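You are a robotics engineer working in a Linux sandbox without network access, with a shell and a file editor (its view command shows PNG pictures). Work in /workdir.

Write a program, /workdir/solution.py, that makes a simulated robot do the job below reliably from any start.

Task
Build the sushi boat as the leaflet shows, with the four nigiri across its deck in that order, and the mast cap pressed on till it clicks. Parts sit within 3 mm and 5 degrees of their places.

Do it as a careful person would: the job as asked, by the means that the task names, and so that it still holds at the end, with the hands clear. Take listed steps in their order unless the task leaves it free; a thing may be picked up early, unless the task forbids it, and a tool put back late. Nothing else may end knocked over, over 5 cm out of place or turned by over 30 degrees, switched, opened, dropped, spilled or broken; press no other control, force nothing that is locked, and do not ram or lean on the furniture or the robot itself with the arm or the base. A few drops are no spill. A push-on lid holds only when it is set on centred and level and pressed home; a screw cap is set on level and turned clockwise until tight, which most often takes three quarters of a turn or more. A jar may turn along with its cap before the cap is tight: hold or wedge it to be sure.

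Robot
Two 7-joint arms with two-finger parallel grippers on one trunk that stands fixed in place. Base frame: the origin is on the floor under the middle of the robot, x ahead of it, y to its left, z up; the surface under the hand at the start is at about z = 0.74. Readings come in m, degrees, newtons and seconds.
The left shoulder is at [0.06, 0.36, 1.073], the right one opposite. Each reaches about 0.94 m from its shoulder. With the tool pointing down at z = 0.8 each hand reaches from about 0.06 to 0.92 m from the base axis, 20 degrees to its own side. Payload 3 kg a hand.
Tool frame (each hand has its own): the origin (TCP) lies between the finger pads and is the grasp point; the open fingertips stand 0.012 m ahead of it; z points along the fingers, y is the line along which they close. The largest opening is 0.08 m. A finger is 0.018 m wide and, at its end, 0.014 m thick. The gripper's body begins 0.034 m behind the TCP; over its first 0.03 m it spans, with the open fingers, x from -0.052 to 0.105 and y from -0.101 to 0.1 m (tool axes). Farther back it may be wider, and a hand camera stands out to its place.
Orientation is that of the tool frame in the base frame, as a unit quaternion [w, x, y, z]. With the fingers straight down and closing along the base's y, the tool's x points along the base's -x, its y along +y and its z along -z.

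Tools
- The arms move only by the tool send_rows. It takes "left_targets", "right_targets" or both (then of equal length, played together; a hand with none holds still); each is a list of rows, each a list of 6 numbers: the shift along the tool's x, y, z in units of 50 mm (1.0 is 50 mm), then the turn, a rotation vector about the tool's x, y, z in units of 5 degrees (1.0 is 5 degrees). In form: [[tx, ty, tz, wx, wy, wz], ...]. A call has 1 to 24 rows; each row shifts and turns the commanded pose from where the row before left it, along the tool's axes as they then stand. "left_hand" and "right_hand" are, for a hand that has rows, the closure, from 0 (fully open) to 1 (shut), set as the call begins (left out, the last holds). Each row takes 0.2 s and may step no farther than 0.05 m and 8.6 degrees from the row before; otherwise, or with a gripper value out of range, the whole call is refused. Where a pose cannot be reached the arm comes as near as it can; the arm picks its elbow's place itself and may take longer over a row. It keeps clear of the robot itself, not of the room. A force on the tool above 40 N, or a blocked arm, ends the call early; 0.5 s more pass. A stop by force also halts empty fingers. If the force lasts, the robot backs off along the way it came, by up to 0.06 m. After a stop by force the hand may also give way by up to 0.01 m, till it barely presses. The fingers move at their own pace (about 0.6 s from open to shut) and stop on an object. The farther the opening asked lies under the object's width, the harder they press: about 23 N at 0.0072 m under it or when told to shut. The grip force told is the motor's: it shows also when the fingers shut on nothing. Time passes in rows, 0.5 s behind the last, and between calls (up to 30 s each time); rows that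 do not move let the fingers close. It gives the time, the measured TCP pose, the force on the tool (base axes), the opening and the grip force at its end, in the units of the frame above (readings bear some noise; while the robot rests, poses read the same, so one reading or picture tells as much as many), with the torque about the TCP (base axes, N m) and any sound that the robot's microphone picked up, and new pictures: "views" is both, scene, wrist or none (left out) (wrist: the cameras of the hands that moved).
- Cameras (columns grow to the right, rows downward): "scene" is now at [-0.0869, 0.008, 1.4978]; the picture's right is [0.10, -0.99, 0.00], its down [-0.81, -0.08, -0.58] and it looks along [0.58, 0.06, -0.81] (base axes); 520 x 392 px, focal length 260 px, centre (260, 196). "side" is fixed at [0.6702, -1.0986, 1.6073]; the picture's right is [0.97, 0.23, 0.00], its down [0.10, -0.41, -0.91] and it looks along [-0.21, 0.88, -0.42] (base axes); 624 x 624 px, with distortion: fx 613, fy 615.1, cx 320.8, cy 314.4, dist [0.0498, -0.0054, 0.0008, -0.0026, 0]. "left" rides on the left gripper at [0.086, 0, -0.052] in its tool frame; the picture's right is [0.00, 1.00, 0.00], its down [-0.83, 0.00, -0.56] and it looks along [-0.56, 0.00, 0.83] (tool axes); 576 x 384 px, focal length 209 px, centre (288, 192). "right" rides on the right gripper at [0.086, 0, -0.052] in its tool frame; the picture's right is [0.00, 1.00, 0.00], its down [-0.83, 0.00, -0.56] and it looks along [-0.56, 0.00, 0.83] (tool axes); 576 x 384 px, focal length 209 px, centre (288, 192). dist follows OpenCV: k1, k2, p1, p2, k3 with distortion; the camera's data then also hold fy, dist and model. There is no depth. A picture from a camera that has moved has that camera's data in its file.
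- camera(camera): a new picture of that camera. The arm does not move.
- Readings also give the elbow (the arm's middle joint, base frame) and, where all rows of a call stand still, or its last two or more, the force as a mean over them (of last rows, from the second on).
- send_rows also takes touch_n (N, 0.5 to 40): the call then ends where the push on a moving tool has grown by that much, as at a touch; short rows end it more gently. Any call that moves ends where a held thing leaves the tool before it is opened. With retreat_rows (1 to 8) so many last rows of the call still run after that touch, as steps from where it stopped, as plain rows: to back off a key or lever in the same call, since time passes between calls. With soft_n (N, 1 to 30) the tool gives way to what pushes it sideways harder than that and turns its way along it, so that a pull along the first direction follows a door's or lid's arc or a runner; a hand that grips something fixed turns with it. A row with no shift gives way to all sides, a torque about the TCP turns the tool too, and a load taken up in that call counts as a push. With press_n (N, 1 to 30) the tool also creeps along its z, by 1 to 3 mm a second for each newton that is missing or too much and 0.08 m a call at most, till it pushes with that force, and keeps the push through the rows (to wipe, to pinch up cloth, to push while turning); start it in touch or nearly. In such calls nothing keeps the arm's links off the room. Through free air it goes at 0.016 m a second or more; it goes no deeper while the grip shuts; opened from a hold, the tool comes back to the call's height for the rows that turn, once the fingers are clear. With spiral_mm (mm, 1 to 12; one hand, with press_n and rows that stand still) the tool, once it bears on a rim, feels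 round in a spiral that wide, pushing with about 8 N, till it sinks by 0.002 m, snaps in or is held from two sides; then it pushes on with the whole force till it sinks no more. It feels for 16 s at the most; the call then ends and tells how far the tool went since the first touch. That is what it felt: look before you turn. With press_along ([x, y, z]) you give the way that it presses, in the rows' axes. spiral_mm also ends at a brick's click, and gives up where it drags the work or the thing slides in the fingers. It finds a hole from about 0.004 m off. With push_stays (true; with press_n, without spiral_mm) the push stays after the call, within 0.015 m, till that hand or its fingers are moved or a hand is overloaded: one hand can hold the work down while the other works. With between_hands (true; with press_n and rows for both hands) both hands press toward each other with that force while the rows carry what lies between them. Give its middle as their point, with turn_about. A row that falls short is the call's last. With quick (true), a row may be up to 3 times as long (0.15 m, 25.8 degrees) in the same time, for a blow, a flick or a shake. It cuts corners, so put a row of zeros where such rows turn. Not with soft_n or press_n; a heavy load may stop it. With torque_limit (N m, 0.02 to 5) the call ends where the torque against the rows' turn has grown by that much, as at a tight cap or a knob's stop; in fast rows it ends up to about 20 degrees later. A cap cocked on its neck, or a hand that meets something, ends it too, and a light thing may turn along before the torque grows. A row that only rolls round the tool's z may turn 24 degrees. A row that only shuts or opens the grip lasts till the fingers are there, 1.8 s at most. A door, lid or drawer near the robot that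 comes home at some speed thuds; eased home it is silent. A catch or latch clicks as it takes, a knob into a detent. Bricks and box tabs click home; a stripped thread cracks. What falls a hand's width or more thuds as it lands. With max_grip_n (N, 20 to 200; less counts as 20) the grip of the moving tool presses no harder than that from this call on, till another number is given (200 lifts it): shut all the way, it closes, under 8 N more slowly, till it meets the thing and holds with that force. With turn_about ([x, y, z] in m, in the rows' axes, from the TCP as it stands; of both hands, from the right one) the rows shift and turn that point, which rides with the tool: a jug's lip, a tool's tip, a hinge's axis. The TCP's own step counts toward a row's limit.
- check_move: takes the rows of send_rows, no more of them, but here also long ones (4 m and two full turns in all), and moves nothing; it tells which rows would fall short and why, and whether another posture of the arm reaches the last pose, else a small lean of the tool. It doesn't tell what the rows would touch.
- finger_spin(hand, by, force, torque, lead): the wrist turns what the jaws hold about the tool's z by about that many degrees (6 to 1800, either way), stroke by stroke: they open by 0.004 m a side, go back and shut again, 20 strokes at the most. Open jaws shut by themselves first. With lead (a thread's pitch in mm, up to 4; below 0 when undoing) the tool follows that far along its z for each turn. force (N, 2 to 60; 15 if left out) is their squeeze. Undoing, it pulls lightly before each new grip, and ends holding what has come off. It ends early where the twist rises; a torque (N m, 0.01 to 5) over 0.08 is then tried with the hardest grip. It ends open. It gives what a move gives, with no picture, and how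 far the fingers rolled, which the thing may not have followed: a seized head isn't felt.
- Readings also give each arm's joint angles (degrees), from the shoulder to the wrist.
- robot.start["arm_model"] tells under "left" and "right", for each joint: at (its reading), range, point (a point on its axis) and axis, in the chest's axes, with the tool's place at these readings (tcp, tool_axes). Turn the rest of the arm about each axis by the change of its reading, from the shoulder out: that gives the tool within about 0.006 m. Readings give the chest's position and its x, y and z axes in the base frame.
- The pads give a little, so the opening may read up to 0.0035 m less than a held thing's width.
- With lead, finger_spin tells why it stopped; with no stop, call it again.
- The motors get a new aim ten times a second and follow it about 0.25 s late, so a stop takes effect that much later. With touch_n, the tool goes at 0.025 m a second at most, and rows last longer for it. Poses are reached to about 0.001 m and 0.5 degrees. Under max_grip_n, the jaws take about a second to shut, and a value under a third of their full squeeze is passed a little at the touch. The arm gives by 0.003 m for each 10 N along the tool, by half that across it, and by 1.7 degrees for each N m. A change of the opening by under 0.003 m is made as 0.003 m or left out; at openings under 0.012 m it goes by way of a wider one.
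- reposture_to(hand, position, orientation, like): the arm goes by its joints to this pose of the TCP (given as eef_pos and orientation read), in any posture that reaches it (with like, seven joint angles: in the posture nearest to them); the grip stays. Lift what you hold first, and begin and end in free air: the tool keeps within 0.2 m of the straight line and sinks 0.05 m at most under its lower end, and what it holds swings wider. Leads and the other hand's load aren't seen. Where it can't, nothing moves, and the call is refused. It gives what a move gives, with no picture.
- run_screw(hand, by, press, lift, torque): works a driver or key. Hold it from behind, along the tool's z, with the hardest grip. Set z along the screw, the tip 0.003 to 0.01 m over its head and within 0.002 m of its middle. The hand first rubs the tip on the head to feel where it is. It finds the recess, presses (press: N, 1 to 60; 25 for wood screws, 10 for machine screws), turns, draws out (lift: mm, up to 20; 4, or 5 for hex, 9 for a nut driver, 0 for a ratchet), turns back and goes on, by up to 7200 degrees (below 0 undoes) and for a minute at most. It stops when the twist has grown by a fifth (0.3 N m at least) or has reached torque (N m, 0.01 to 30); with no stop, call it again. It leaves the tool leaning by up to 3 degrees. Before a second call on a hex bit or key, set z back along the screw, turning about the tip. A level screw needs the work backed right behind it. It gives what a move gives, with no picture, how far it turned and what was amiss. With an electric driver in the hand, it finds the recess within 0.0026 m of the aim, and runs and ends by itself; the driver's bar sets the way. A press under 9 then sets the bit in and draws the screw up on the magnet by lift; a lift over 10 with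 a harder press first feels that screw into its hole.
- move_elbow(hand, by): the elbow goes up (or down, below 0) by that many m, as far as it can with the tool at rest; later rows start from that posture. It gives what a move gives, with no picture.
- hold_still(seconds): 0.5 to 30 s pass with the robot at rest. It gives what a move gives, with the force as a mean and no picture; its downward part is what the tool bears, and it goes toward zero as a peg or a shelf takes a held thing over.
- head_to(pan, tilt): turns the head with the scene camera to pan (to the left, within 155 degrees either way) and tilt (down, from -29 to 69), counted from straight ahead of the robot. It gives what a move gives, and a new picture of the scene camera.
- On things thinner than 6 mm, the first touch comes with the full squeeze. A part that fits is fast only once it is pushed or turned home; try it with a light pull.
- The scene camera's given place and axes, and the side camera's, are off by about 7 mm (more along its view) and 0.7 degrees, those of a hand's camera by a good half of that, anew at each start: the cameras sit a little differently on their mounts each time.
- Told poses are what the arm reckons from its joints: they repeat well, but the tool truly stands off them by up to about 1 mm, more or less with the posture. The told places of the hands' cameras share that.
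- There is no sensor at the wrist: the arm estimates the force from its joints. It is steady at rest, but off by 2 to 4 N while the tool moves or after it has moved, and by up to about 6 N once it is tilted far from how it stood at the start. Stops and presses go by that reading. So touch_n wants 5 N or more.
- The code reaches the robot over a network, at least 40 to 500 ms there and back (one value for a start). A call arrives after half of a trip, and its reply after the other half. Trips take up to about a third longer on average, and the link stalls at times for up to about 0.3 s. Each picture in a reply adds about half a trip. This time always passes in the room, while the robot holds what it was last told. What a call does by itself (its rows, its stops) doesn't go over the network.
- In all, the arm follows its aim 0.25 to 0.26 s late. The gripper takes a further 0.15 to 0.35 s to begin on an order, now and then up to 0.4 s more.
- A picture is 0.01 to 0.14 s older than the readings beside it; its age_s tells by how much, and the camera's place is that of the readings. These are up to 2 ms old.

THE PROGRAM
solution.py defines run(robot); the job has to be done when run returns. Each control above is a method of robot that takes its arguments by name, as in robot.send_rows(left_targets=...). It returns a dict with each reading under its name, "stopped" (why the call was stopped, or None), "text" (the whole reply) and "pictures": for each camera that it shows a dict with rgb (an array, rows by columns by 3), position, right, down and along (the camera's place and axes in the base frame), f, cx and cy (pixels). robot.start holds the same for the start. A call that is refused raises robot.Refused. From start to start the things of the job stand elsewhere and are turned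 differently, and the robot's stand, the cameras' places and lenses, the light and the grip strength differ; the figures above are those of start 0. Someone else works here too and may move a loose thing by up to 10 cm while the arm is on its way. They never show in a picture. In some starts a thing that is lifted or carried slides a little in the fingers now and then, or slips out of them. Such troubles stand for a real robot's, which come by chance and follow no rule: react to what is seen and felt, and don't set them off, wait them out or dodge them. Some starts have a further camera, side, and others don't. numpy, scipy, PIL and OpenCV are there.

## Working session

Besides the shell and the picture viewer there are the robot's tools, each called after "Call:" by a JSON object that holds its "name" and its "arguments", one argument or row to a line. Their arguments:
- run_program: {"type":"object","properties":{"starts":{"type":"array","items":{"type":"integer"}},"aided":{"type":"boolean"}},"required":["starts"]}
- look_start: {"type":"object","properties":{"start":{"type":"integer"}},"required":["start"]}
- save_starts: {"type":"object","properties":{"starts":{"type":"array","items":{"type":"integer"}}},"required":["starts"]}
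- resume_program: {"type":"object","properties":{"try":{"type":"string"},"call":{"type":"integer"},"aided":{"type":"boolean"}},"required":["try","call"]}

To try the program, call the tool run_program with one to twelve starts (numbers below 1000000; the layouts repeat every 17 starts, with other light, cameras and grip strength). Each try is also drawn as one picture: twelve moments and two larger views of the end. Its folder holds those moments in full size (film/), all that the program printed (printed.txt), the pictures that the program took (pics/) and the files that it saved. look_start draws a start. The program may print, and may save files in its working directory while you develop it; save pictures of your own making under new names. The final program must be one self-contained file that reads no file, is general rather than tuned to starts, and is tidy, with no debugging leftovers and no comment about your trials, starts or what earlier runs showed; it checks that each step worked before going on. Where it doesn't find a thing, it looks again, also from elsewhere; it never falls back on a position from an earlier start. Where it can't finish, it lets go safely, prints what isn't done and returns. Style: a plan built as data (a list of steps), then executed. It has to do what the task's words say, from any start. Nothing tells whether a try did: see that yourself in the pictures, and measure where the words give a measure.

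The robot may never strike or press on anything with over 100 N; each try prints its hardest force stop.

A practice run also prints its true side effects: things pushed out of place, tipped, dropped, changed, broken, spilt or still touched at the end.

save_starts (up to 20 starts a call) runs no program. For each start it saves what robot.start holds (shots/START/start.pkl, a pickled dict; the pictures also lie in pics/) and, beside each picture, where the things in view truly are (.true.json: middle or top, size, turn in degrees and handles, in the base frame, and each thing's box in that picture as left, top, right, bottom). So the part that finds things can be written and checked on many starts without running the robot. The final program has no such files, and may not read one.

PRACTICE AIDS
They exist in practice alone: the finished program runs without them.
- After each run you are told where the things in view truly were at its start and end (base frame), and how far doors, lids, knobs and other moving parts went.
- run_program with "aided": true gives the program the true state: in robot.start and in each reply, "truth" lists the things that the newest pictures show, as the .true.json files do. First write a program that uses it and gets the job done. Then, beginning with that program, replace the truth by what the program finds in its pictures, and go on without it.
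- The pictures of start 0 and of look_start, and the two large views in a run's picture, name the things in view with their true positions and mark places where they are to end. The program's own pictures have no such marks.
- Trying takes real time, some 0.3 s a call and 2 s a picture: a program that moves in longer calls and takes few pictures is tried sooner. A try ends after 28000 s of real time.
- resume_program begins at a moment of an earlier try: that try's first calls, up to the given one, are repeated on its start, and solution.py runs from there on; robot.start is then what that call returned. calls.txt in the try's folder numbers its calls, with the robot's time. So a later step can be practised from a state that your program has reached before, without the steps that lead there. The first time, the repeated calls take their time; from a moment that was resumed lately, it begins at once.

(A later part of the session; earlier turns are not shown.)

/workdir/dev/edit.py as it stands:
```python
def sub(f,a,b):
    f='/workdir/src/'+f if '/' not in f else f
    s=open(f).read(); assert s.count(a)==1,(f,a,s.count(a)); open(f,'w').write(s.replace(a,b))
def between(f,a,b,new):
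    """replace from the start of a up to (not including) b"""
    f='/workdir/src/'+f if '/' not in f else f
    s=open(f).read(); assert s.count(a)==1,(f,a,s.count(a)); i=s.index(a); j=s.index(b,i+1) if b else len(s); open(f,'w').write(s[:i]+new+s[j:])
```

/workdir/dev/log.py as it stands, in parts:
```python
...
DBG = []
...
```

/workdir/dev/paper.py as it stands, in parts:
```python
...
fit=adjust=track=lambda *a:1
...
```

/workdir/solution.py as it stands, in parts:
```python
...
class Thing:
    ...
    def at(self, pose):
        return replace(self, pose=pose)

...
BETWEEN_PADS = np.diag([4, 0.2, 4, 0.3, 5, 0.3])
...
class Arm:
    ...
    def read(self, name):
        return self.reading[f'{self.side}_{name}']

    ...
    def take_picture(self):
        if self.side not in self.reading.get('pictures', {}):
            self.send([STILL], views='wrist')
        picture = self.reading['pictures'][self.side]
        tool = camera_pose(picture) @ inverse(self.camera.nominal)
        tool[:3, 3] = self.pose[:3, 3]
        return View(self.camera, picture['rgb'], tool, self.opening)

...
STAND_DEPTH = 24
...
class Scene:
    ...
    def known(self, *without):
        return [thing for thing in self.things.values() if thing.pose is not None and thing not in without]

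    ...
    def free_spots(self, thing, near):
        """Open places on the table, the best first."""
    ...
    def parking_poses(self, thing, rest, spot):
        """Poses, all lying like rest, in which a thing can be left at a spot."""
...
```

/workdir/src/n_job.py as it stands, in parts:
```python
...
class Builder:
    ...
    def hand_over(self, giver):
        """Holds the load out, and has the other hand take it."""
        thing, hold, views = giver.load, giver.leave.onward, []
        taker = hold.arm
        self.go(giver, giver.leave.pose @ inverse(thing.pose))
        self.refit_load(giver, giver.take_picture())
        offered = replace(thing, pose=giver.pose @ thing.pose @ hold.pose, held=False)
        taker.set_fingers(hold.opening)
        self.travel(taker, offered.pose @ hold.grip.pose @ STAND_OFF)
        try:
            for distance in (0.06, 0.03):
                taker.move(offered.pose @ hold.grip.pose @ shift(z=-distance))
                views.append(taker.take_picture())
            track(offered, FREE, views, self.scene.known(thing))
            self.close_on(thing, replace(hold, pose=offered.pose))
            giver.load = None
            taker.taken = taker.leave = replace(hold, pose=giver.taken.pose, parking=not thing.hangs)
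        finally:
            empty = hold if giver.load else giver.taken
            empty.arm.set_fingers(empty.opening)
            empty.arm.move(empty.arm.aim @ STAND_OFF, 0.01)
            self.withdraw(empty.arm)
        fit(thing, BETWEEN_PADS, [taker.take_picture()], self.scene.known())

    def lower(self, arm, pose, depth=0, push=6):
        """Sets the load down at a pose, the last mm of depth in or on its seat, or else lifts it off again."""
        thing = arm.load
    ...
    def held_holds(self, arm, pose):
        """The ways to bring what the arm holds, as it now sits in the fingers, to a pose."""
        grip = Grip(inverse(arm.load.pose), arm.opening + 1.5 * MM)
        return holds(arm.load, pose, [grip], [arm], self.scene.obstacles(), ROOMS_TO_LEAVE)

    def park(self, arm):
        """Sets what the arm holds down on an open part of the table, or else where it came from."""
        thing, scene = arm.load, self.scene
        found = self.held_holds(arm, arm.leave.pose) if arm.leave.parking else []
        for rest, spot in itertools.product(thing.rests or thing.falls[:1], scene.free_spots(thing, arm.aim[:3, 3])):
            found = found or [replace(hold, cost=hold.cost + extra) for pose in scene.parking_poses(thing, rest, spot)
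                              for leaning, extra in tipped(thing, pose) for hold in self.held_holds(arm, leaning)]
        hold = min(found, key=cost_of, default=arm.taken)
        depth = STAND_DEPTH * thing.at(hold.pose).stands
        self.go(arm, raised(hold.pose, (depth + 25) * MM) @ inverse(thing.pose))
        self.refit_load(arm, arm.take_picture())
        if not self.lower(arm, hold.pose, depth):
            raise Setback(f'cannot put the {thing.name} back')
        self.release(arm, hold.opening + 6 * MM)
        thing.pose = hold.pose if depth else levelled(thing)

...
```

```bash
cd /workdir; cat src/f_view.py src/g_fit.py src/h_find.py
```

```text
# ---------------------------------------------------------------- pictures

@dataclass(eq=False)
class Thing:
    """Its pose is in the base frame or, while it is held, in the frame of the tool."""
    name: str
    shape: Shape
    pose: np.ndarray = None
    held: bool = False
    folds: int = 1      # it is the same after so many equal turns about z
    rests: tuple = ()   # the ways it can lie, the proper one first; none for a thing that is never tilted
    falls: tuple = ()   # further ways in which it can lie after a fall
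    grips: tuple = ()
    soft: bool = False
    hangs: bool = False  # so far below the fingers that the least swing counts
    sharpness: float = 0.33  # the least share of its edges that show in a picture
    misses: Counter = field(default_factory=Counter)  # how often an arm has failed with a grip

    @property
    def middle(self):
        return apply(self.pose, self.shape.middle)

    @property
    def pivot(self):
        return np.zeros(3) if self.held else self.middle

    @property
    def stands(self):
        """Whether it is upright in a hole or on a peg."""
        return self.hangs and tilt_of(self.pose) < 10 and self.pose[2, 3] > TABLE + 2 * MM

    @cached_property
    def spins(self):
        return np.array([turn('z', 360 * k / self.folds) for k in range(self.folds)])

    def at(self, pose):
        return replace(self, pose=pose)

    def allow_falls(self):
        self.rests, self.falls = [*self.rests[:1], *self.falls, *self.rests[1:]], ()


class Camera:
    """A hand's camera: where it is said to sit on the tool, and where it has been found to sit."""

    def __init__(self, lens, nominal):
        self.lens, self.nominal, self.mount = lens, nominal, nominal

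    def viewpoint(self, target, distance, bearing, elevation):
        """The tool's pose that makes the camera look at the target from this direction (degrees)."""
        tool = turn('z', bearing) @ turn('y', elevation - 56) @ POINT_DOWN
        camera = tool @ self.mount
        return shift(*(target - distance * camera[:3, 2] - camera[:3, 3])) @ tool


class View:
    def __init__(self, camera, rgb, tool, opening):
        self.camera, self.lens, self.rgb, self.tool = camera, camera.lens, rgb, tool
        self.image = rgb.astype(np.float32) / 255
        self.hand = Thing('hand', hand_shape(round(opening / MM) - 1, 3, whole=False), shift(z=MM), held=True)

    @property
    def pose(self):
        return self.tool @ self.camera.mount

    def frame(self, thing):
        """What takes the frame that the thing's pose is given in to the camera's frame."""
        return inverse(self.camera.mount if thing.held else self.pose)

    def unhidden(self, points, others):
        """Which of these points in the camera's frame are in the picture, with nothing before them."""
        seen = self.lens.covers(points)
        for other in [self.hand, *others]:
            back = inverse(self.frame(other) @ other.pose)
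            seen[seen] = ~other.shape.hides(apply(back, points[seen]), back[:3, 3])
        return seen

    def edges_of(self, thing, scene):
        """Indices of the thing's edge points that show here."""
        pose, edges = self.frame(thing) @ thing.pose, thing.shape.edges
        index = np.flatnonzero(edges.facing(inverse(pose)[:3, 3]))
        others = [other for other in scene if other.name != thing.name]
        return index[self.unhidden(apply(pose, edges.points[index]), [thing, *others])]

    def outline(self, thing, solid):
        """The pixels that a solid of a thing covers, as a polygon."""
        corners = apply(self.frame(thing) @ thing.pose, solid.corners)
        ahead, behind = corners[corners[:, 2] > 0.01], corners[corners[:, 2] <= 0.01]
        cuts = [a + (b - a) * (a[2] - 0.01) / (a[2] - b[2]) for a in ahead for b in behind]
        pixels = self.lens.project(np.vstack([ahead, *cuts])) if len(ahead) else [(-9, -9)]
        return cv2.convexHull(np.round(pixels).astype(np.int32))

    def evidence(self, materials, scene):
        """How far each pixel speaks for each material; known things account for the pixels that they cover."""
        codes = self.rgb // 4 @ np.array([64 * 64, 64, 1])
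        maps = np.array([odds(material, 'table', codes) for material in materials])
        for layer in [maps[k] for k in np.flatnonzero(materials == 'rice')]:
            glare = cv2.morphologyEx((layer > 0).astype(np.uint8), cv2.MORPH_OPEN, np.ones((37, 37), np.uint8))
            layer[(cv2.dilate(glare, np.ones((37, 37), np.uint8)) > 0) & (layer > 0)] = -0.2
        for printed in [maps[k] for k in np.flatnonzero(materials == 'paper')]:
            printed[:] = cv2.morphologyEx(cv2.blur(printed, (5, 5)), cv2.MORPH_CLOSE, np.ones((35, 35), np.uint8))
        covers = {}
        for thing in [self.hand, *scene]:
            for solid in thing.shape.solids:
                cover = covers.setdefault(solid.colour, np.zeros(codes.shape, np.uint8))
                cv2.fillConvexPoly(cover, self.outline(thing, solid), 1)
        for colour, cover in covers.items():
            inside = np.nonzero(cv2.dilate(cover, np.ones((3, 3), np.uint8)))
            for material, layer in zip(materials, maps):
                beyond = odds(material, colour, codes[inside]) if colour else 0
                beyond, least = (1.4 * beyond - 0.4, -1) if colour == 'slate' else (2 * beyond - 1, 0)
                layer[inside] = np.maximum(np.minimum(layer[inside], beyond), least)
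        maps[:, [0, -1]] = maps[:, :, [0, -1]] = 0
        return maps


# ---------------------------------------------------------------- fitting poses
# The rows of a slack are the ways in which a pose may be off: in mm along, then in degrees about, the axes of its frame.

FIT_UNITS = np.repeat([MM, DEG], 3)
FREE = np.diag([5, 5, 4, 8, 8, 8])
LEVEL = np.diag([8, 8, 0.5, 0.2, 0.2, 8])
FLAT = np.diag([8, 8, 0.002, 0.002, 0.002, 8])
UPRIGHT = np.diag([2, 2, 0.3, 0.02, 0.02, 3])
SEATED = np.diag([2, 2, 2, 1, 1, 3])
IN_SOCKET = np.diag([1, 1, 0.4, 0.3, 0.3, 0.5])
JUST_GRIPPED = np.diag([0.1, 0.5, 0.03, 0.03, 0.03, 0.1])
STEADY = np.diag([0.2] * 6)
BETWEEN_PADS = np.diag([4, 0.2, 4, 0.3, 5, 0.3])
HANGING = np.diag([0.05, 0.05, 0.3, 0.1, 3, 0.1])
MOUNT_SLACK = np.diag([3, 3, 7, 0.3, 0.3, 0.3])


def stiffness_of(*slacks):
    return block_diag(*(np.linalg.inv(slack.T @ slack) for slack in slacks))


def nudged(thing, step):
    """The thing's pose after a shift and a turn about its pivot."""
    return shift(*thing.pivot) @ from_vector(step * FIT_UNITS) @ shift(*-thing.pivot) @ thing.pose


class Trace:
    """Edge points of a thing in a picture, and how fast they move across their edges with its pose or the camera's."""

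    def __init__(self, thing, view, index):
        frame, edges = view.frame(thing), thing.shape.edges
        pose = frame @ thing.pose
        points = apply(pose, edges.points[index])
        self.image, self.numbers = view.image, edges.numbers[index]
        self.span = 3 * MM * view.lens.focal / np.median(points[:, 2])
        self.pixels, self.normals = edge_normals(points, edges.tangents[index] @ pose[:3, :3].T, view.lens)
        slopes = pixel_slopes(points, self.normals, view.lens)
        twists = np.cross(points - apply(frame, thing.pivot), slopes)
        self.by_thing = np.c_[slopes @ frame[:3, :3], twists @ frame[:3, :3]] * FIT_UNITS
        self.by_camera = -np.c_[slopes, np.cross(points, slopes)] * FIT_UNITS

    def contrasts(self, reach):
        return contrasts(self.image, self.pixels, self.normals, reach, self.span)

    def match(self, reach):
        """Offsets to the edges in the picture, and how far each can be trusted."""
        offsets, contrast = likeliest_edges(self.contrasts(reach + 0.5), reach)
        weights = np.minimum(1, contrast / max(0.12, 0.05 * reach)) ** 2 / (1 + (offsets / (0.3 * reach)) ** 2) ** 2
        return offsets, weights * np.where(crowded(self.pixels, self.normals, self.numbers), 0.1, 1)


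def traces(thing, views, scene):
    shown = [(view, view.edges_of(thing, scene)) for view in views]
    return [Trace(thing, view, index) for view, index in shown if len(index) > 3]


def scan(thing, slack, views, scene, reach=24):
    """Moves a thing to where, within its slack, its edges meet the most contrast."""
    found, random = traces(thing, views, scene), np.random.default_rng(0)
    if not found:
        return
    keep = random.permutation(sum(len(trace.pixels) for trace in found))[:800]
    slopes = np.vstack([trace.by_thing for trace in found])[keep]
    profiles = np.vstack([trace.contrasts(reach) for trace in found])[keep]
    profiles = profiles / (profiles + 0.15)
    profiles[:, [0, -1]] = profiles.mean()
    steps, stiffness = np.zeros((1, 6)), stiffness_of(slack)
    for scale, blur in ((1, 3), (0.5, 2.5), (0.3, 2), (0.2, 1.5), (0.1, 1), (0.05, 1)):
        steps = np.vstack([steps, random.choice(steps, 1200) + random.normal(size=(1200, len(slack))) @ slack * scale])
        places = np.clip(np.rint(2 * (steps @ slopes.T + reach)), 0, 4 * reach).astype(int)
        scores = gaussian_filter1d(profiles, blur, axis=1)[np.arange(len(keep)), places].mean(axis=1)
        steps = steps[np.argsort(0.002 * (steps @ stiffness * steps).sum(axis=1) - scores)[:20]]
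    thing.pose = nudged(thing, steps[0])


def adjust(slacks, views, scene, reaches=(3, 3, 2, 2, 1.5, 1.5), cameras=()):
    """Moves things, each with its slack, and cameras on their mounts, till the edges fall on those in the pictures."""
    movers = [*slacks, *cameras]
    stiffness = stiffness_of(*slacks.values(), *[MOUNT_SLACK] * len(cameras))
    moved = np.zeros((len(movers), 6))
    for number, reach in enumerate(reaches):
        if number % 4 == 0:
            shown = {(thing, view): view.edges_of(thing, scene) for thing in slacks for view in views}
        matrix, pull = stiffness.copy(), -stiffness @ moved.ravel()
        for (thing, view), index in shown.items():
            if len(index) > 3:
                trace = Trace(thing, view, index)
                offsets, weights = trace.match(reach)
                slopes = np.zeros((len(index), len(movers), 6))
                slopes[:, movers.index(thing)] = trace.by_thing
                if view.camera in cameras:
                    slopes[:, movers.index(view.camera)] = trace.by_camera
                slopes = slopes.reshape(len(index), -1)
                matrix += slopes.T @ (slopes * weights[:, None])
                pull += slopes.T @ (weights * offsets)
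        steps = np.linalg.solve(matrix, pull).reshape(-1, 6)
        moved += steps
        for mover, step in zip(movers, steps):
            if mover in slacks:
                mover.pose = nudged(mover, step)
            else:
                mover.mount = mover.mount @ from_vector(step * FIT_UNITS)


def edge_support(thing, views, scene):
    """The share of the thing's edges in view that the pictures show. Out of the hand, its ends count like its sides."""
    found = traces(thing, views, scene)
    if not found:
        return 0
    across = unit(np.vstack([trace.by_thing[:, :3] for trace in found]))
    rarity = (across @ np.linalg.inv(across.T @ across / len(across) + 0.02 * np.eye(3)) * across).sum(axis=1)
    hits = np.concatenate([trace.match(3)[1] > 0.08 for trace in found])
    return np.average(hits, weights=None if thing.held else rarity)


def fit(thing, slack, views, scene):
    """Fits a thing to the edges in the pictures and gives the support that it finds there."""
    scan(thing, slack, views, scene)
    adjust({thing: slack}, views, scene)
    return edge_support(thing, views, scene)


def track(thing, slack, views, scene):
    """Like fit, but keeps to the edges nearest to the thing's pose unless others bear it out clearly better."""
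    near, far = thing.at(thing.pose), thing.at(thing.pose)
    adjust({near: slack}, views, scene)
    supports = edge_support(near, views, scene), fit(far, slack, views, scene)
    support, thing.pose = (supports[1], far.pose) if supports[1] > supports[0] + 0.1 else (supports[0], near.pose)
    return support


def pose_in_hand(thing, view, scene, downs):
    """Where a held thing is now: as before, or clearly slid or swung between the pads; None if it is neither."""
    steady = thing.at(thing.pose)
    adjust({steady: STEADY}, [view], scene)
    support, in_view = edge_support(steady, [view], scene), len(view.edges_of(steady, scene)) + 1
    absent = in_view > 15 and support < 0.3 * thing.sharpness
    best = max(support / 0.65, 0.55), None if absent else thing.pose
    sliding = np.vstack([STEADY, np.pad(3 * downs, ((0, 0), (0, 3))), np.diag([0, 0, 0, 0.5, 8 if thing.soft else 0.3, 0])])
    starts = [(shift(*down * slide * MM) @ turn('y', swing), sliding, 1)
              for down, slide, swing in itertools.product(downs, (0, 5, 10), (0, -20, 20) if thing.soft else (0,))]
    starts += [(shift(x * MM) @ turn('y', swing), BETWEEN_PADS, 0.85) for x, swing in ((-4, 0), (4, 0), (0, -10), (0, 10))]
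    for start, slack, trust in starts if best[0] < 1 else []:
        trial = thing.at(start @ thing.pose)
        support = trust * fit(trial, slack, [view], scene) * min(1, len(view.edges_of(trial, scene)) / in_view)
        best = max(best, (support, trial.pose), key=itemgetter(0))
    return best[1]


# ---------------------------------------------------------------- finding things

WORK_AREA = np.array([(0.22, -0.7), (0.86, 0.7)])
LEVELS = TABLE + np.array([0, 12, 26, HULL_TOP - 12, HULL_TOP]) * MM
merit_of = itemgetter(1)


class Search:
    """Tries poses of a thing, within a radius of a point, against the colours in some pictures."""

    def __init__(self, thing, views, scene, near=UP, radius=np.inf):
        self.thing, self.shape, self.views, self.scene = thing, thing.shape, views, scene
        self.near, self.radius = near, radius
        skin, probes = self.shape.skin, self.shape.probes
        self.points, self.normals = skin.points[probes], skin.normals[probes]
        materials, self.layers = np.unique(skin.colours[probes], return_inverse=True)
        self.maps = [view.evidence(materials, scene) for view in views]

    def scores(self, poses):
        """For each pose: the evidence for it, and the most that these pictures could give."""
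        if len(poses) > 1000:
            return np.hstack([self.scores(half) for half in np.array_split(poses, 2)])
        total, most = np.zeros((2, len(poses)))
        points, normals = self.points.T.astype(np.float32), self.normals.T.astype(np.float32)
        for view, maps in zip(self.views, self.maps):
            local = view.frame(self.thing) @ poses
            middles = self.middles(local)
            near = view.lens.covers(middles + [0, 0, 2 * self.shape.radius], 0)
            local = local[near].astype(np.float32)
            x, y, z = (local[:, :3, :3] @ points + local[:, :3, 3:]).transpose(1, 0, 2)
            scale = np.float32(view.lens.focal) / np.maximum(z, 0.01)
            columns, rows = (np.clip(value * scale + np.float32(centre + 0.5), 0, int(size - 1)).astype(np.int32)
                             for value, centre, size in zip((x, y), view.lens.centre, view.lens.size))
            facing = -((local[:, None, :3, 3] @ local[:, :3, :3])[:, 0] @ normals + (points * normals).sum(axis=0))
            weights, values = np.maximum(facing, 0), maps[self.layers, rows, columns]
            share = 1 / np.linalg.norm(middles[near], axis=1) / len(self.layers)
            total[near] += share * (weights * (values + 0.2 * (values != 0))).sum(axis=1)
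            most[near] += share * (weights * (values != 0)).sum(axis=1)
        return total, most

    def middles(self, poses):
        return poses[:, :3, :3] @ self.shape.middle + poses[:, :3, 3]

    def possible(self, poses):
        """Those of the poses that are in the work area and not inside another thing; a leaflet faces the robot."""
        middles = self.middles(poses)
        free = ((middles[:, :2] > WORK_AREA[0]) & (middles[:, :2] < WORK_AREA[1] + self.shape.radius / 2)).all(axis=1)
        free &= np.linalg.norm((middles - self.near)[:, :2], axis=1) < self.radius
        points = self.points[:15] @ poses[:, :3, :3].transpose(0, 2, 1) + poses[:, None, :3, 3]
        free &= points[:, :, 2].min(axis=1) > TABLE - 6 * MM
        if self.thing.name == 'leaflet':
            free &= poses[:, 0, 1] > 0.7
        for other in self.scene:
            back = inverse(other.pose)
            free &= ~other.shape.contains(apply(back, middles), 3 * MM)
            free[free] = other.shape.contains(apply(back, points[free]), -3 * MM).sum(axis=1) < 4
        return poses[free]

    def guesses(self, layer, lifts, lean, count):
        """Poses that put some point of one material on the line of sight through a pixel of its colour."""
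        rays, chances = [], []
        for view, maps in zip(self.views, self.maps):
            labels = cv2.connectedComponents((cv2.blur(maps[layer], (3, 3)) > 0.3).astype(np.uint8))[1]
            rows, columns = np.nonzero(labels)
            chances.append(np.minimum(1, (100 / np.bincount(labels.ravel())[labels[rows, columns]]) ** 0.5))
            sights = np.c_[(np.c_[columns, rows] - view.lens.centre) / view.lens.focal, np.ones(len(rows))]
            rays.append(np.c_[np.tile(view.pose[:3, 3], (len(rows), 1)), sights @ view.pose[:3, :3].T])
        rays, chances = np.vstack(rays), np.concatenate(chances)
        if not len(rays):
            return np.zeros((0, 4, 4))
        rays = RANDOM.choice(rays, 8 * count, p=chances / chances.sum())
        resting = [raised(rest, TABLE + lift * MM - self.shape.lowest(rest))
                   for rest in self.thing.rests or [np.eye(4)] for lift in lifts]
        poses = RANDOM.choice(resting, len(rays))
        spins = Rotation.from_rotvec(np.outer(RANDOM.uniform(0, 2 * np.pi, len(rays)), UP))
        leans = Rotation.from_rotvec(RANDOM.normal(size=(len(rays), 3)) * lean * DEG)
        poses[:, :3, :3] = (spins * leans).as_matrix() @ poses[:, :3, :3]
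        points = RANDOM.choice(self.points[self.layers == layer], len(rays))
        points = (poses[:, :3, :3] @ points[..., None])[..., 0] + poses[:, :3, 3]
        reach = (points[:, 2] - rays[:, 2]) / np.minimum(rays[:, 5], -0.01)
        poses[:, :3, 3] += rays[:, :3] + reach[:, None] * rays[:, 3:] - points
        return self.possible(poses)[:count]

    def varied(self, poses, steps):
        """The poses, each shifted and turned about the middle of the thing's colours by its step."""
        result = poses.copy()
        result[:, :3, :3] = Rotation.from_rotvec(steps[:, 3:]).as_matrix() @ poses[:, :3, :3]
        result[:, :3, 3] += steps[:, :3] + (poses - result)[:, :3, :3] @ self.points.mean(axis=0)
        return result

    def climb(self, poses, slack, rounds, brood=32):
        """Moves each pose, again and again, to the mean of the best among others near it."""
        spread = np.tile(slack * FIT_UNITS, (len(poses), 1))
        for _ in range(rounds):
            steps = RANDOM.normal(size=(len(poses), brood, 6)) * spread[:, None]
            scores = self.scores(self.varied(np.repeat(poses, brood, axis=0), steps.reshape(-1, 6)))[0]
            best = np.take_along_axis(steps, np.argsort(-scores.reshape(-1, brood, 1), axis=1)[:, :6], axis=1)
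            poses = self.varied(poses, best.mean(axis=1))
            spread = 0.55 * spread + 0.42 * np.sqrt((best ** 2).mean(axis=1))
        return poses

    def distinct(self, poses, count, distance, angle):
        """The best of the poses, without those that are near a better one."""
        poses, chosen = poses[np.argsort(-self.scores(poses)[0])], []
        while len(poses) and len(chosen) < count:
            chosen.append(poses[0])
            twins = (poses[0] @ self.thing.spins)[:, :3, :3].reshape(-1, 9)
            cosines = ((poses[:, :3, :3].reshape(-1, 9) @ twins.T).max(axis=1) - 1) / 2
            distances = np.linalg.norm(self.middles(poses) - self.middles(poses[:1]), axis=1)
            poses = poses[(distances > distance) | (cosines < np.cos(angle * DEG))]
        return np.reshape(chosen, (-1, 4, 4))

    def alternatives(self, pose):
        """Poses that are easily mistaken for this one: slid along the thing's length, or turned round."""
        offsets = np.linspace(-0.5, 0.5, 41) * self.shape.radius
        offset = offsets[self.scores(pose @ np.array([shift(x) for x in offsets]))[0].argmax()]
        poses = [pose @ shift(offset)] if abs(offset) > 8 * MM else []
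        if self.thing.folds == 1:
            poses.append(pose @ turn('z', 180))
        if tilt_of(pose) > 60:
            poses += [self.varied(pose[None], np.array([[0, 0, 0, 0, 0, k * np.pi / 2]]))[0] for k in (1, 2, 3)]
        return poses

    def edge_matches(self, pose):
        return sum(trace.match(3)[1].sum() for trace in traces(self.thing.at(pose), self.views, self.scene))

    def swept(self, pose):
        """The pose turned about the colour at the thing's tip, with its foot on the table, to where its edges show."""
        tip = self.points.mean(axis=0)
        place = apply(pose, tip)
        tilt = np.arccos(np.clip((place[2] - TABLE - 6 * MM) / tip[2], -1, 1)) / DEG
        poses = np.array([shift(*place) @ turn('z', angle) @ turn('y', tilt) @ shift(*-tip) for angle in range(0, 360, 2)])
        return max(self.possible(poses), key=self.edge_matches, default=pose)

    def slid(self, pose):
        """The pose fitted to the edges, and slid along the thing's length to where most of them show."""
        trial = self.thing.at(pose)
        fit_resting(trial, self.views, self.scene)
        return max((trial.pose @ shift(x * MM) for x in range(-140, 141, 5)), key=self.edge_matches)

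    def candidates(self, lifts, effort, lean):
        radius = np.linalg.norm(np.ptp(self.points, axis=0)) / 2
        step = np.clip(radius / MM / 12, min(4, radius / MM / 4), None)
        slack = np.array([step, step, min(step, 3), 8, 8, 15] if self.thing.rests else [step, step, 0, 0, 0, 8])
        counts = 10 * effort * np.bincount(self.layers)
        poses = np.vstack([self.guesses(layer, lifts, lean, count) for layer, count in enumerate(counts)])
        poses = self.distinct(poses, 24 * effort, radius / 2, 30)
        for rounds, count, scale in ((5, 6 * effort, 1), (14, 4 * effort, 0.6)):
            if len(poses):
                poses = self.distinct(self.possible(self.climb(poses, slack * scale, rounds)), count, radius / 4, 20)
        by_edges = {'mast': self.swept, 'leaflet': self.slid}.get(self.thing.name)
        return [by_edges(pose) for pose in poses[:4]] if by_edges else list(poses)

    def judge(self, pose):
        """The pose fitted to the edges, and how well colours and edges bear it out (0 if they don't).

        Where the thing was last seen, its edges are enough: glare or shade may hide its colours.
        """
        trial = self.thing.at(pose)
        support = fit_resting(trial, self.views, self.scene)
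        (total,), (most,) = self.scores(trial.pose[None])
        if self.thing.pose is not None and support > 0.5 and np.less(apart(trial.pose, self.thing.pose), (0.004, 5)).all():
            total = max(total, 0.2 * most)
        DBG.append((trial.name, trial.pose, total, most, support))
        shown = most > 0.06 * len(self.views) ** 0.5 and support > trial.sharpness
        shown = shown and total > most * (0.15 if support < 0.6 else -0.1) and len(self.possible(trial.pose[None]))
        return trial.pose, (total + 0.2 * most) * support ** 2 * shown


def levelled(thing):
    """The thing's pose set flat on the surface that it seems to rest on."""
    ups = np.vstack([(rest @ thing.spins)[:, 2, :3] for rest in thing.rests or [np.eye(4)]]) @ thing.pose[:3, :3].T
    up = ups[ups[:, 2].argmax()]
    axis = np.cross(up, UP)
    pose = nudged(thing, np.r_[0, 0, 0, unit(axis) * np.arctan2(np.linalg.norm(axis), up[2]) / DEG])
    lifts = LEVELS - thing.shape.lowest(pose)
    return raised(pose, lifts[np.abs(lifts).argmin()])


def fit_resting(thing, views, scene):
    """Fits a thing to the edges in the pictures, as lying flat unless it clearly leans; gives the support."""
    flat, leaning = thing.at(levelled(thing)), thing.at(thing.pose)
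    support, thing.pose = fit(flat, LEVEL, views, scene), flat.pose
    other = 0.92 * fit(leaning, FREE, views, scene) if thing.rests else 0
    distance, angle = apart(leaning.pose, levelled(leaning))
    clearly = other > support + (0 if angle > 6 or distance > 4 * MM else 0.15)
    if clearly and thing.shape.lowest(leaning.pose) > TABLE - 4 * MM:
        support, thing.pose = other, leaning.pose
    return support


def shows(thing, views, scene):
    """Whether the pictures show the thing at its pose: by its edges, or by some of them and by its colours."""
    trial = thing.at(thing.pose)
    adjust({trial: 3 * STEADY}, views, scene)
    support = edge_support(trial, views, scene)
    (colour,), _ = Search(trial, views, scene).scores(trial.pose[None])
    return support > 0.5 or (support > 0.6 * thing.sharpness and colour > 0.025 * len(views))


def hole_evidence(railing, views, scene):
    """How far the pictures show dark holes in the foot of a railing (above 0), or plain wood there (below 0)."""
    total = 0
    for view, side in itertools.product(views, (-1, 1)):
        pose = view.frame(railing) @ railing.pose
        points = apply(pose, [(side * (PIN_X + k) * MM, 0, -0.2 * MM) for k in range(-9, 10)])
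        pixels_across = 6 * MM * view.lens.focal / points[9, 2] * abs(unit(points[9]) @ pose[:3, 2])
        if pixels_across > 1.5 and view.unhidden(points, [railing, *scene]).all():
            light = sample(view.image, view.lens.project(points)).sum(axis=1) + 0.01
            total += pixels_across * (0.8 - (light[6:-6] / np.minimum(light[:-12], light[12:])).min())
    return total


def right_way_up(railing, views, scene):
    """The pose of a railing, which looks much the same both ways up but for its holes."""
    flipped = railing.at(railing.pose @ shift(z=25 * MM) @ turn('x', 180))
    if hole_evidence(flipped, views, scene) <= hole_evidence(railing, views, scene):
        return railing.pose
    fit(flipped, LEVEL, views, scene)
    return flipped.pose


def find(thing, views, scene, lifts, near, radius):
    """The pose at which both the colours and the edges show the thing, or None; lifts are heights (mm) to try."""
    search = Search(thing, views, scene, near, radius)
    for effort, lean in ((2, 0), (6, 0), (6, 30))[:3 if thing.rests else 2]:
        poses = search.candidates(lifts, effort, lean) + ([] if thing.pose is None else [thing.pose])
        best = max(map(search.judge, poses), key=merit_of, default=(None, 0))
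        if merit_of(best):
            for _ in range(2):
                best = max([best, *map(search.judge, search.alternatives(best[0]))], key=merit_of)
            return right_way_up(thing.at(best[0]), views, scene) if thing.name in RAILINGS else best[0]
    return None
```

```bash
cd /workdir; export OMP_NUM_THREADS=1 OPENBLAS_NUM_THREADS=1
python - <<'E'
exec(open('dev/edit.py').read())
sub('h_find.py',"        DBG.append((trial.name, trial.pose, total, most, support))\n","")
between('n_job.py',"    def park(self, arm):","        depth = STAND_DEPTH * thing.at(hold.pose).stands",'''    def parking_holds(self, arm):
        """The ways to set what the arm holds down on an open part of the table."""
        thing, scene = arm.load, self.scene
        found = self.held_holds(arm, arm.leave.pose) if arm.leave.parking else []
        for rest, spot in itertools.product(thing.rests or thing.falls[:1], scene.free_spots(thing, arm.aim[:3, 3])):
            found = found or [replace(hold, cost=hold.cost + extra) for pose in scene.parking_poses(thing, rest, spot)
                              for leaning, extra in tipped(thing, pose) for hold in self.held_holds(arm, leaning)]
        return found

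    def park(self, arm):
        """Sets what the arm holds down in the open, or else where it came from."""
        thing, hold = arm.load, min(self.parking_holds(arm), key=cost_of, default=arm.taken)
''')
sub('n_job.py',"taker.taken = taker.leave = replace(hold, pose=giver.taken.pose, parking=not thing.hangs)","taker.taken = taker.leave = replace(hold, pose=giver.taken.pose)")
sub('n_job.py',"""        fit(thing, BETWEEN_PADS, [taker.take_picture()], self.scene.known())
""","""        fit(thing, BETWEEN_PADS, [taker.take_picture()], self.scene.known())
        found = [] if thing.hangs else self.parking_holds(taker)
        taker.leave = replace(min(found, key=cost_of, default=taker.leave), parking=bool(found))
""")
E
cat dev/edit.py; grep -n "def parking_holds" -A24 src/n_job.py
cat > dev/build.sh <<'E'
cd /workdir; cat src/*.py $1 > solution.py
[ -n "$1" ] && sed -i 's/^        shown = most > 0.06 \* len/        DBG.append((trial.name, trial.pose, total, most, support))\n&/' solution.py
python -c "import ast;ast.parse(open('solution.py').read())"; wc -l solution.py
E
bash dev/build.sh dev/log.py; grep -n "DBG.append" solution.py; awk 'length>125' src/*.py | wc -l;  timeout 500 python dev/paper.py 0.15 0.08 37
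```

```text
def sub(f,a,b):
    f='/workdir/src/'+f if '/' not in f else f
    s=open(f).read(); assert s.count(a)==1,(f,a,s.count(a)); open(f,'w').write(s.replace(a,b))
def between(f,a,b,new):
    """replace from the start of a up to (not including) b"""
    f='/workdir/src/'+f if '/' not in f else f
    s=open(f).read(); assert s.count(a)==1,(f,a,s.count(a)); i=s.index(a); j=s.index(b,i+1) if b else len(s); open(f,'w').write(s[:i]+new+s[j:])
299:    def parking_holds(self, arm):
300-        """The ways to set what the arm holds down on an open part of the table."""
301-        thing, scene = arm.load, self.scene
302-        found = self.held_holds(arm, arm.leave.pose) if arm.leave.parking else []
303-        for rest, spot in itertools.product(thing.rests or thing.falls[:1], scene.free_spots(thing, arm.aim[:3, 3])):
304-            found = found or [replace(hold, cost=hold.cost + extra) for pose in scene.parking_poses(thing, rest, spot)
305-                              for leaning, extra in tipped(thing, pose) for hold in self.held_holds(arm, leaning)]
306-        return found
307-
308-    def park(self, arm):
309-        """Sets what the arm holds down in the open, or else where it came from."""
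310-        thing, hold = arm.load, min(self.parking_holds(arm), key=cost_of, default=arm.taken)
311-        depth = STAND_DEPTH * thing.at(hold.pose).stands
312-        self.go(arm, raised(hold.pose, (depth + 25) * MM) @ inverse(thing.pose))
313-        self.refit_load(arm, arm.take_picture())
314-        if not self.lower(arm, hold.pose, depth):
315-            raise Setback(f'cannot put the {thing.name} back')
316-        self.release(arm, hold.opening + 6 * MM)
317-        thing.pose = hold.pose if depth else levelled(thing)
318-
319-    def line_up(self, arm, step, spin):
320-        """Brings the held part, turned by spin, just over its seat, and corrects both poses on the way down."""
321-        thing = arm.load
322-
323-        def hovering(height):
2390 solution.py
1022:        DBG.append((trial.name, trial.pose, total, most, support))
3
37 L3 ok picks 20 cpu97 move railing; drop railing t180; relay; move other railing; drop cabin t0; move roof; move tuna; drop tuna t90; move tuna; drop mast t88; drop cap t0
```

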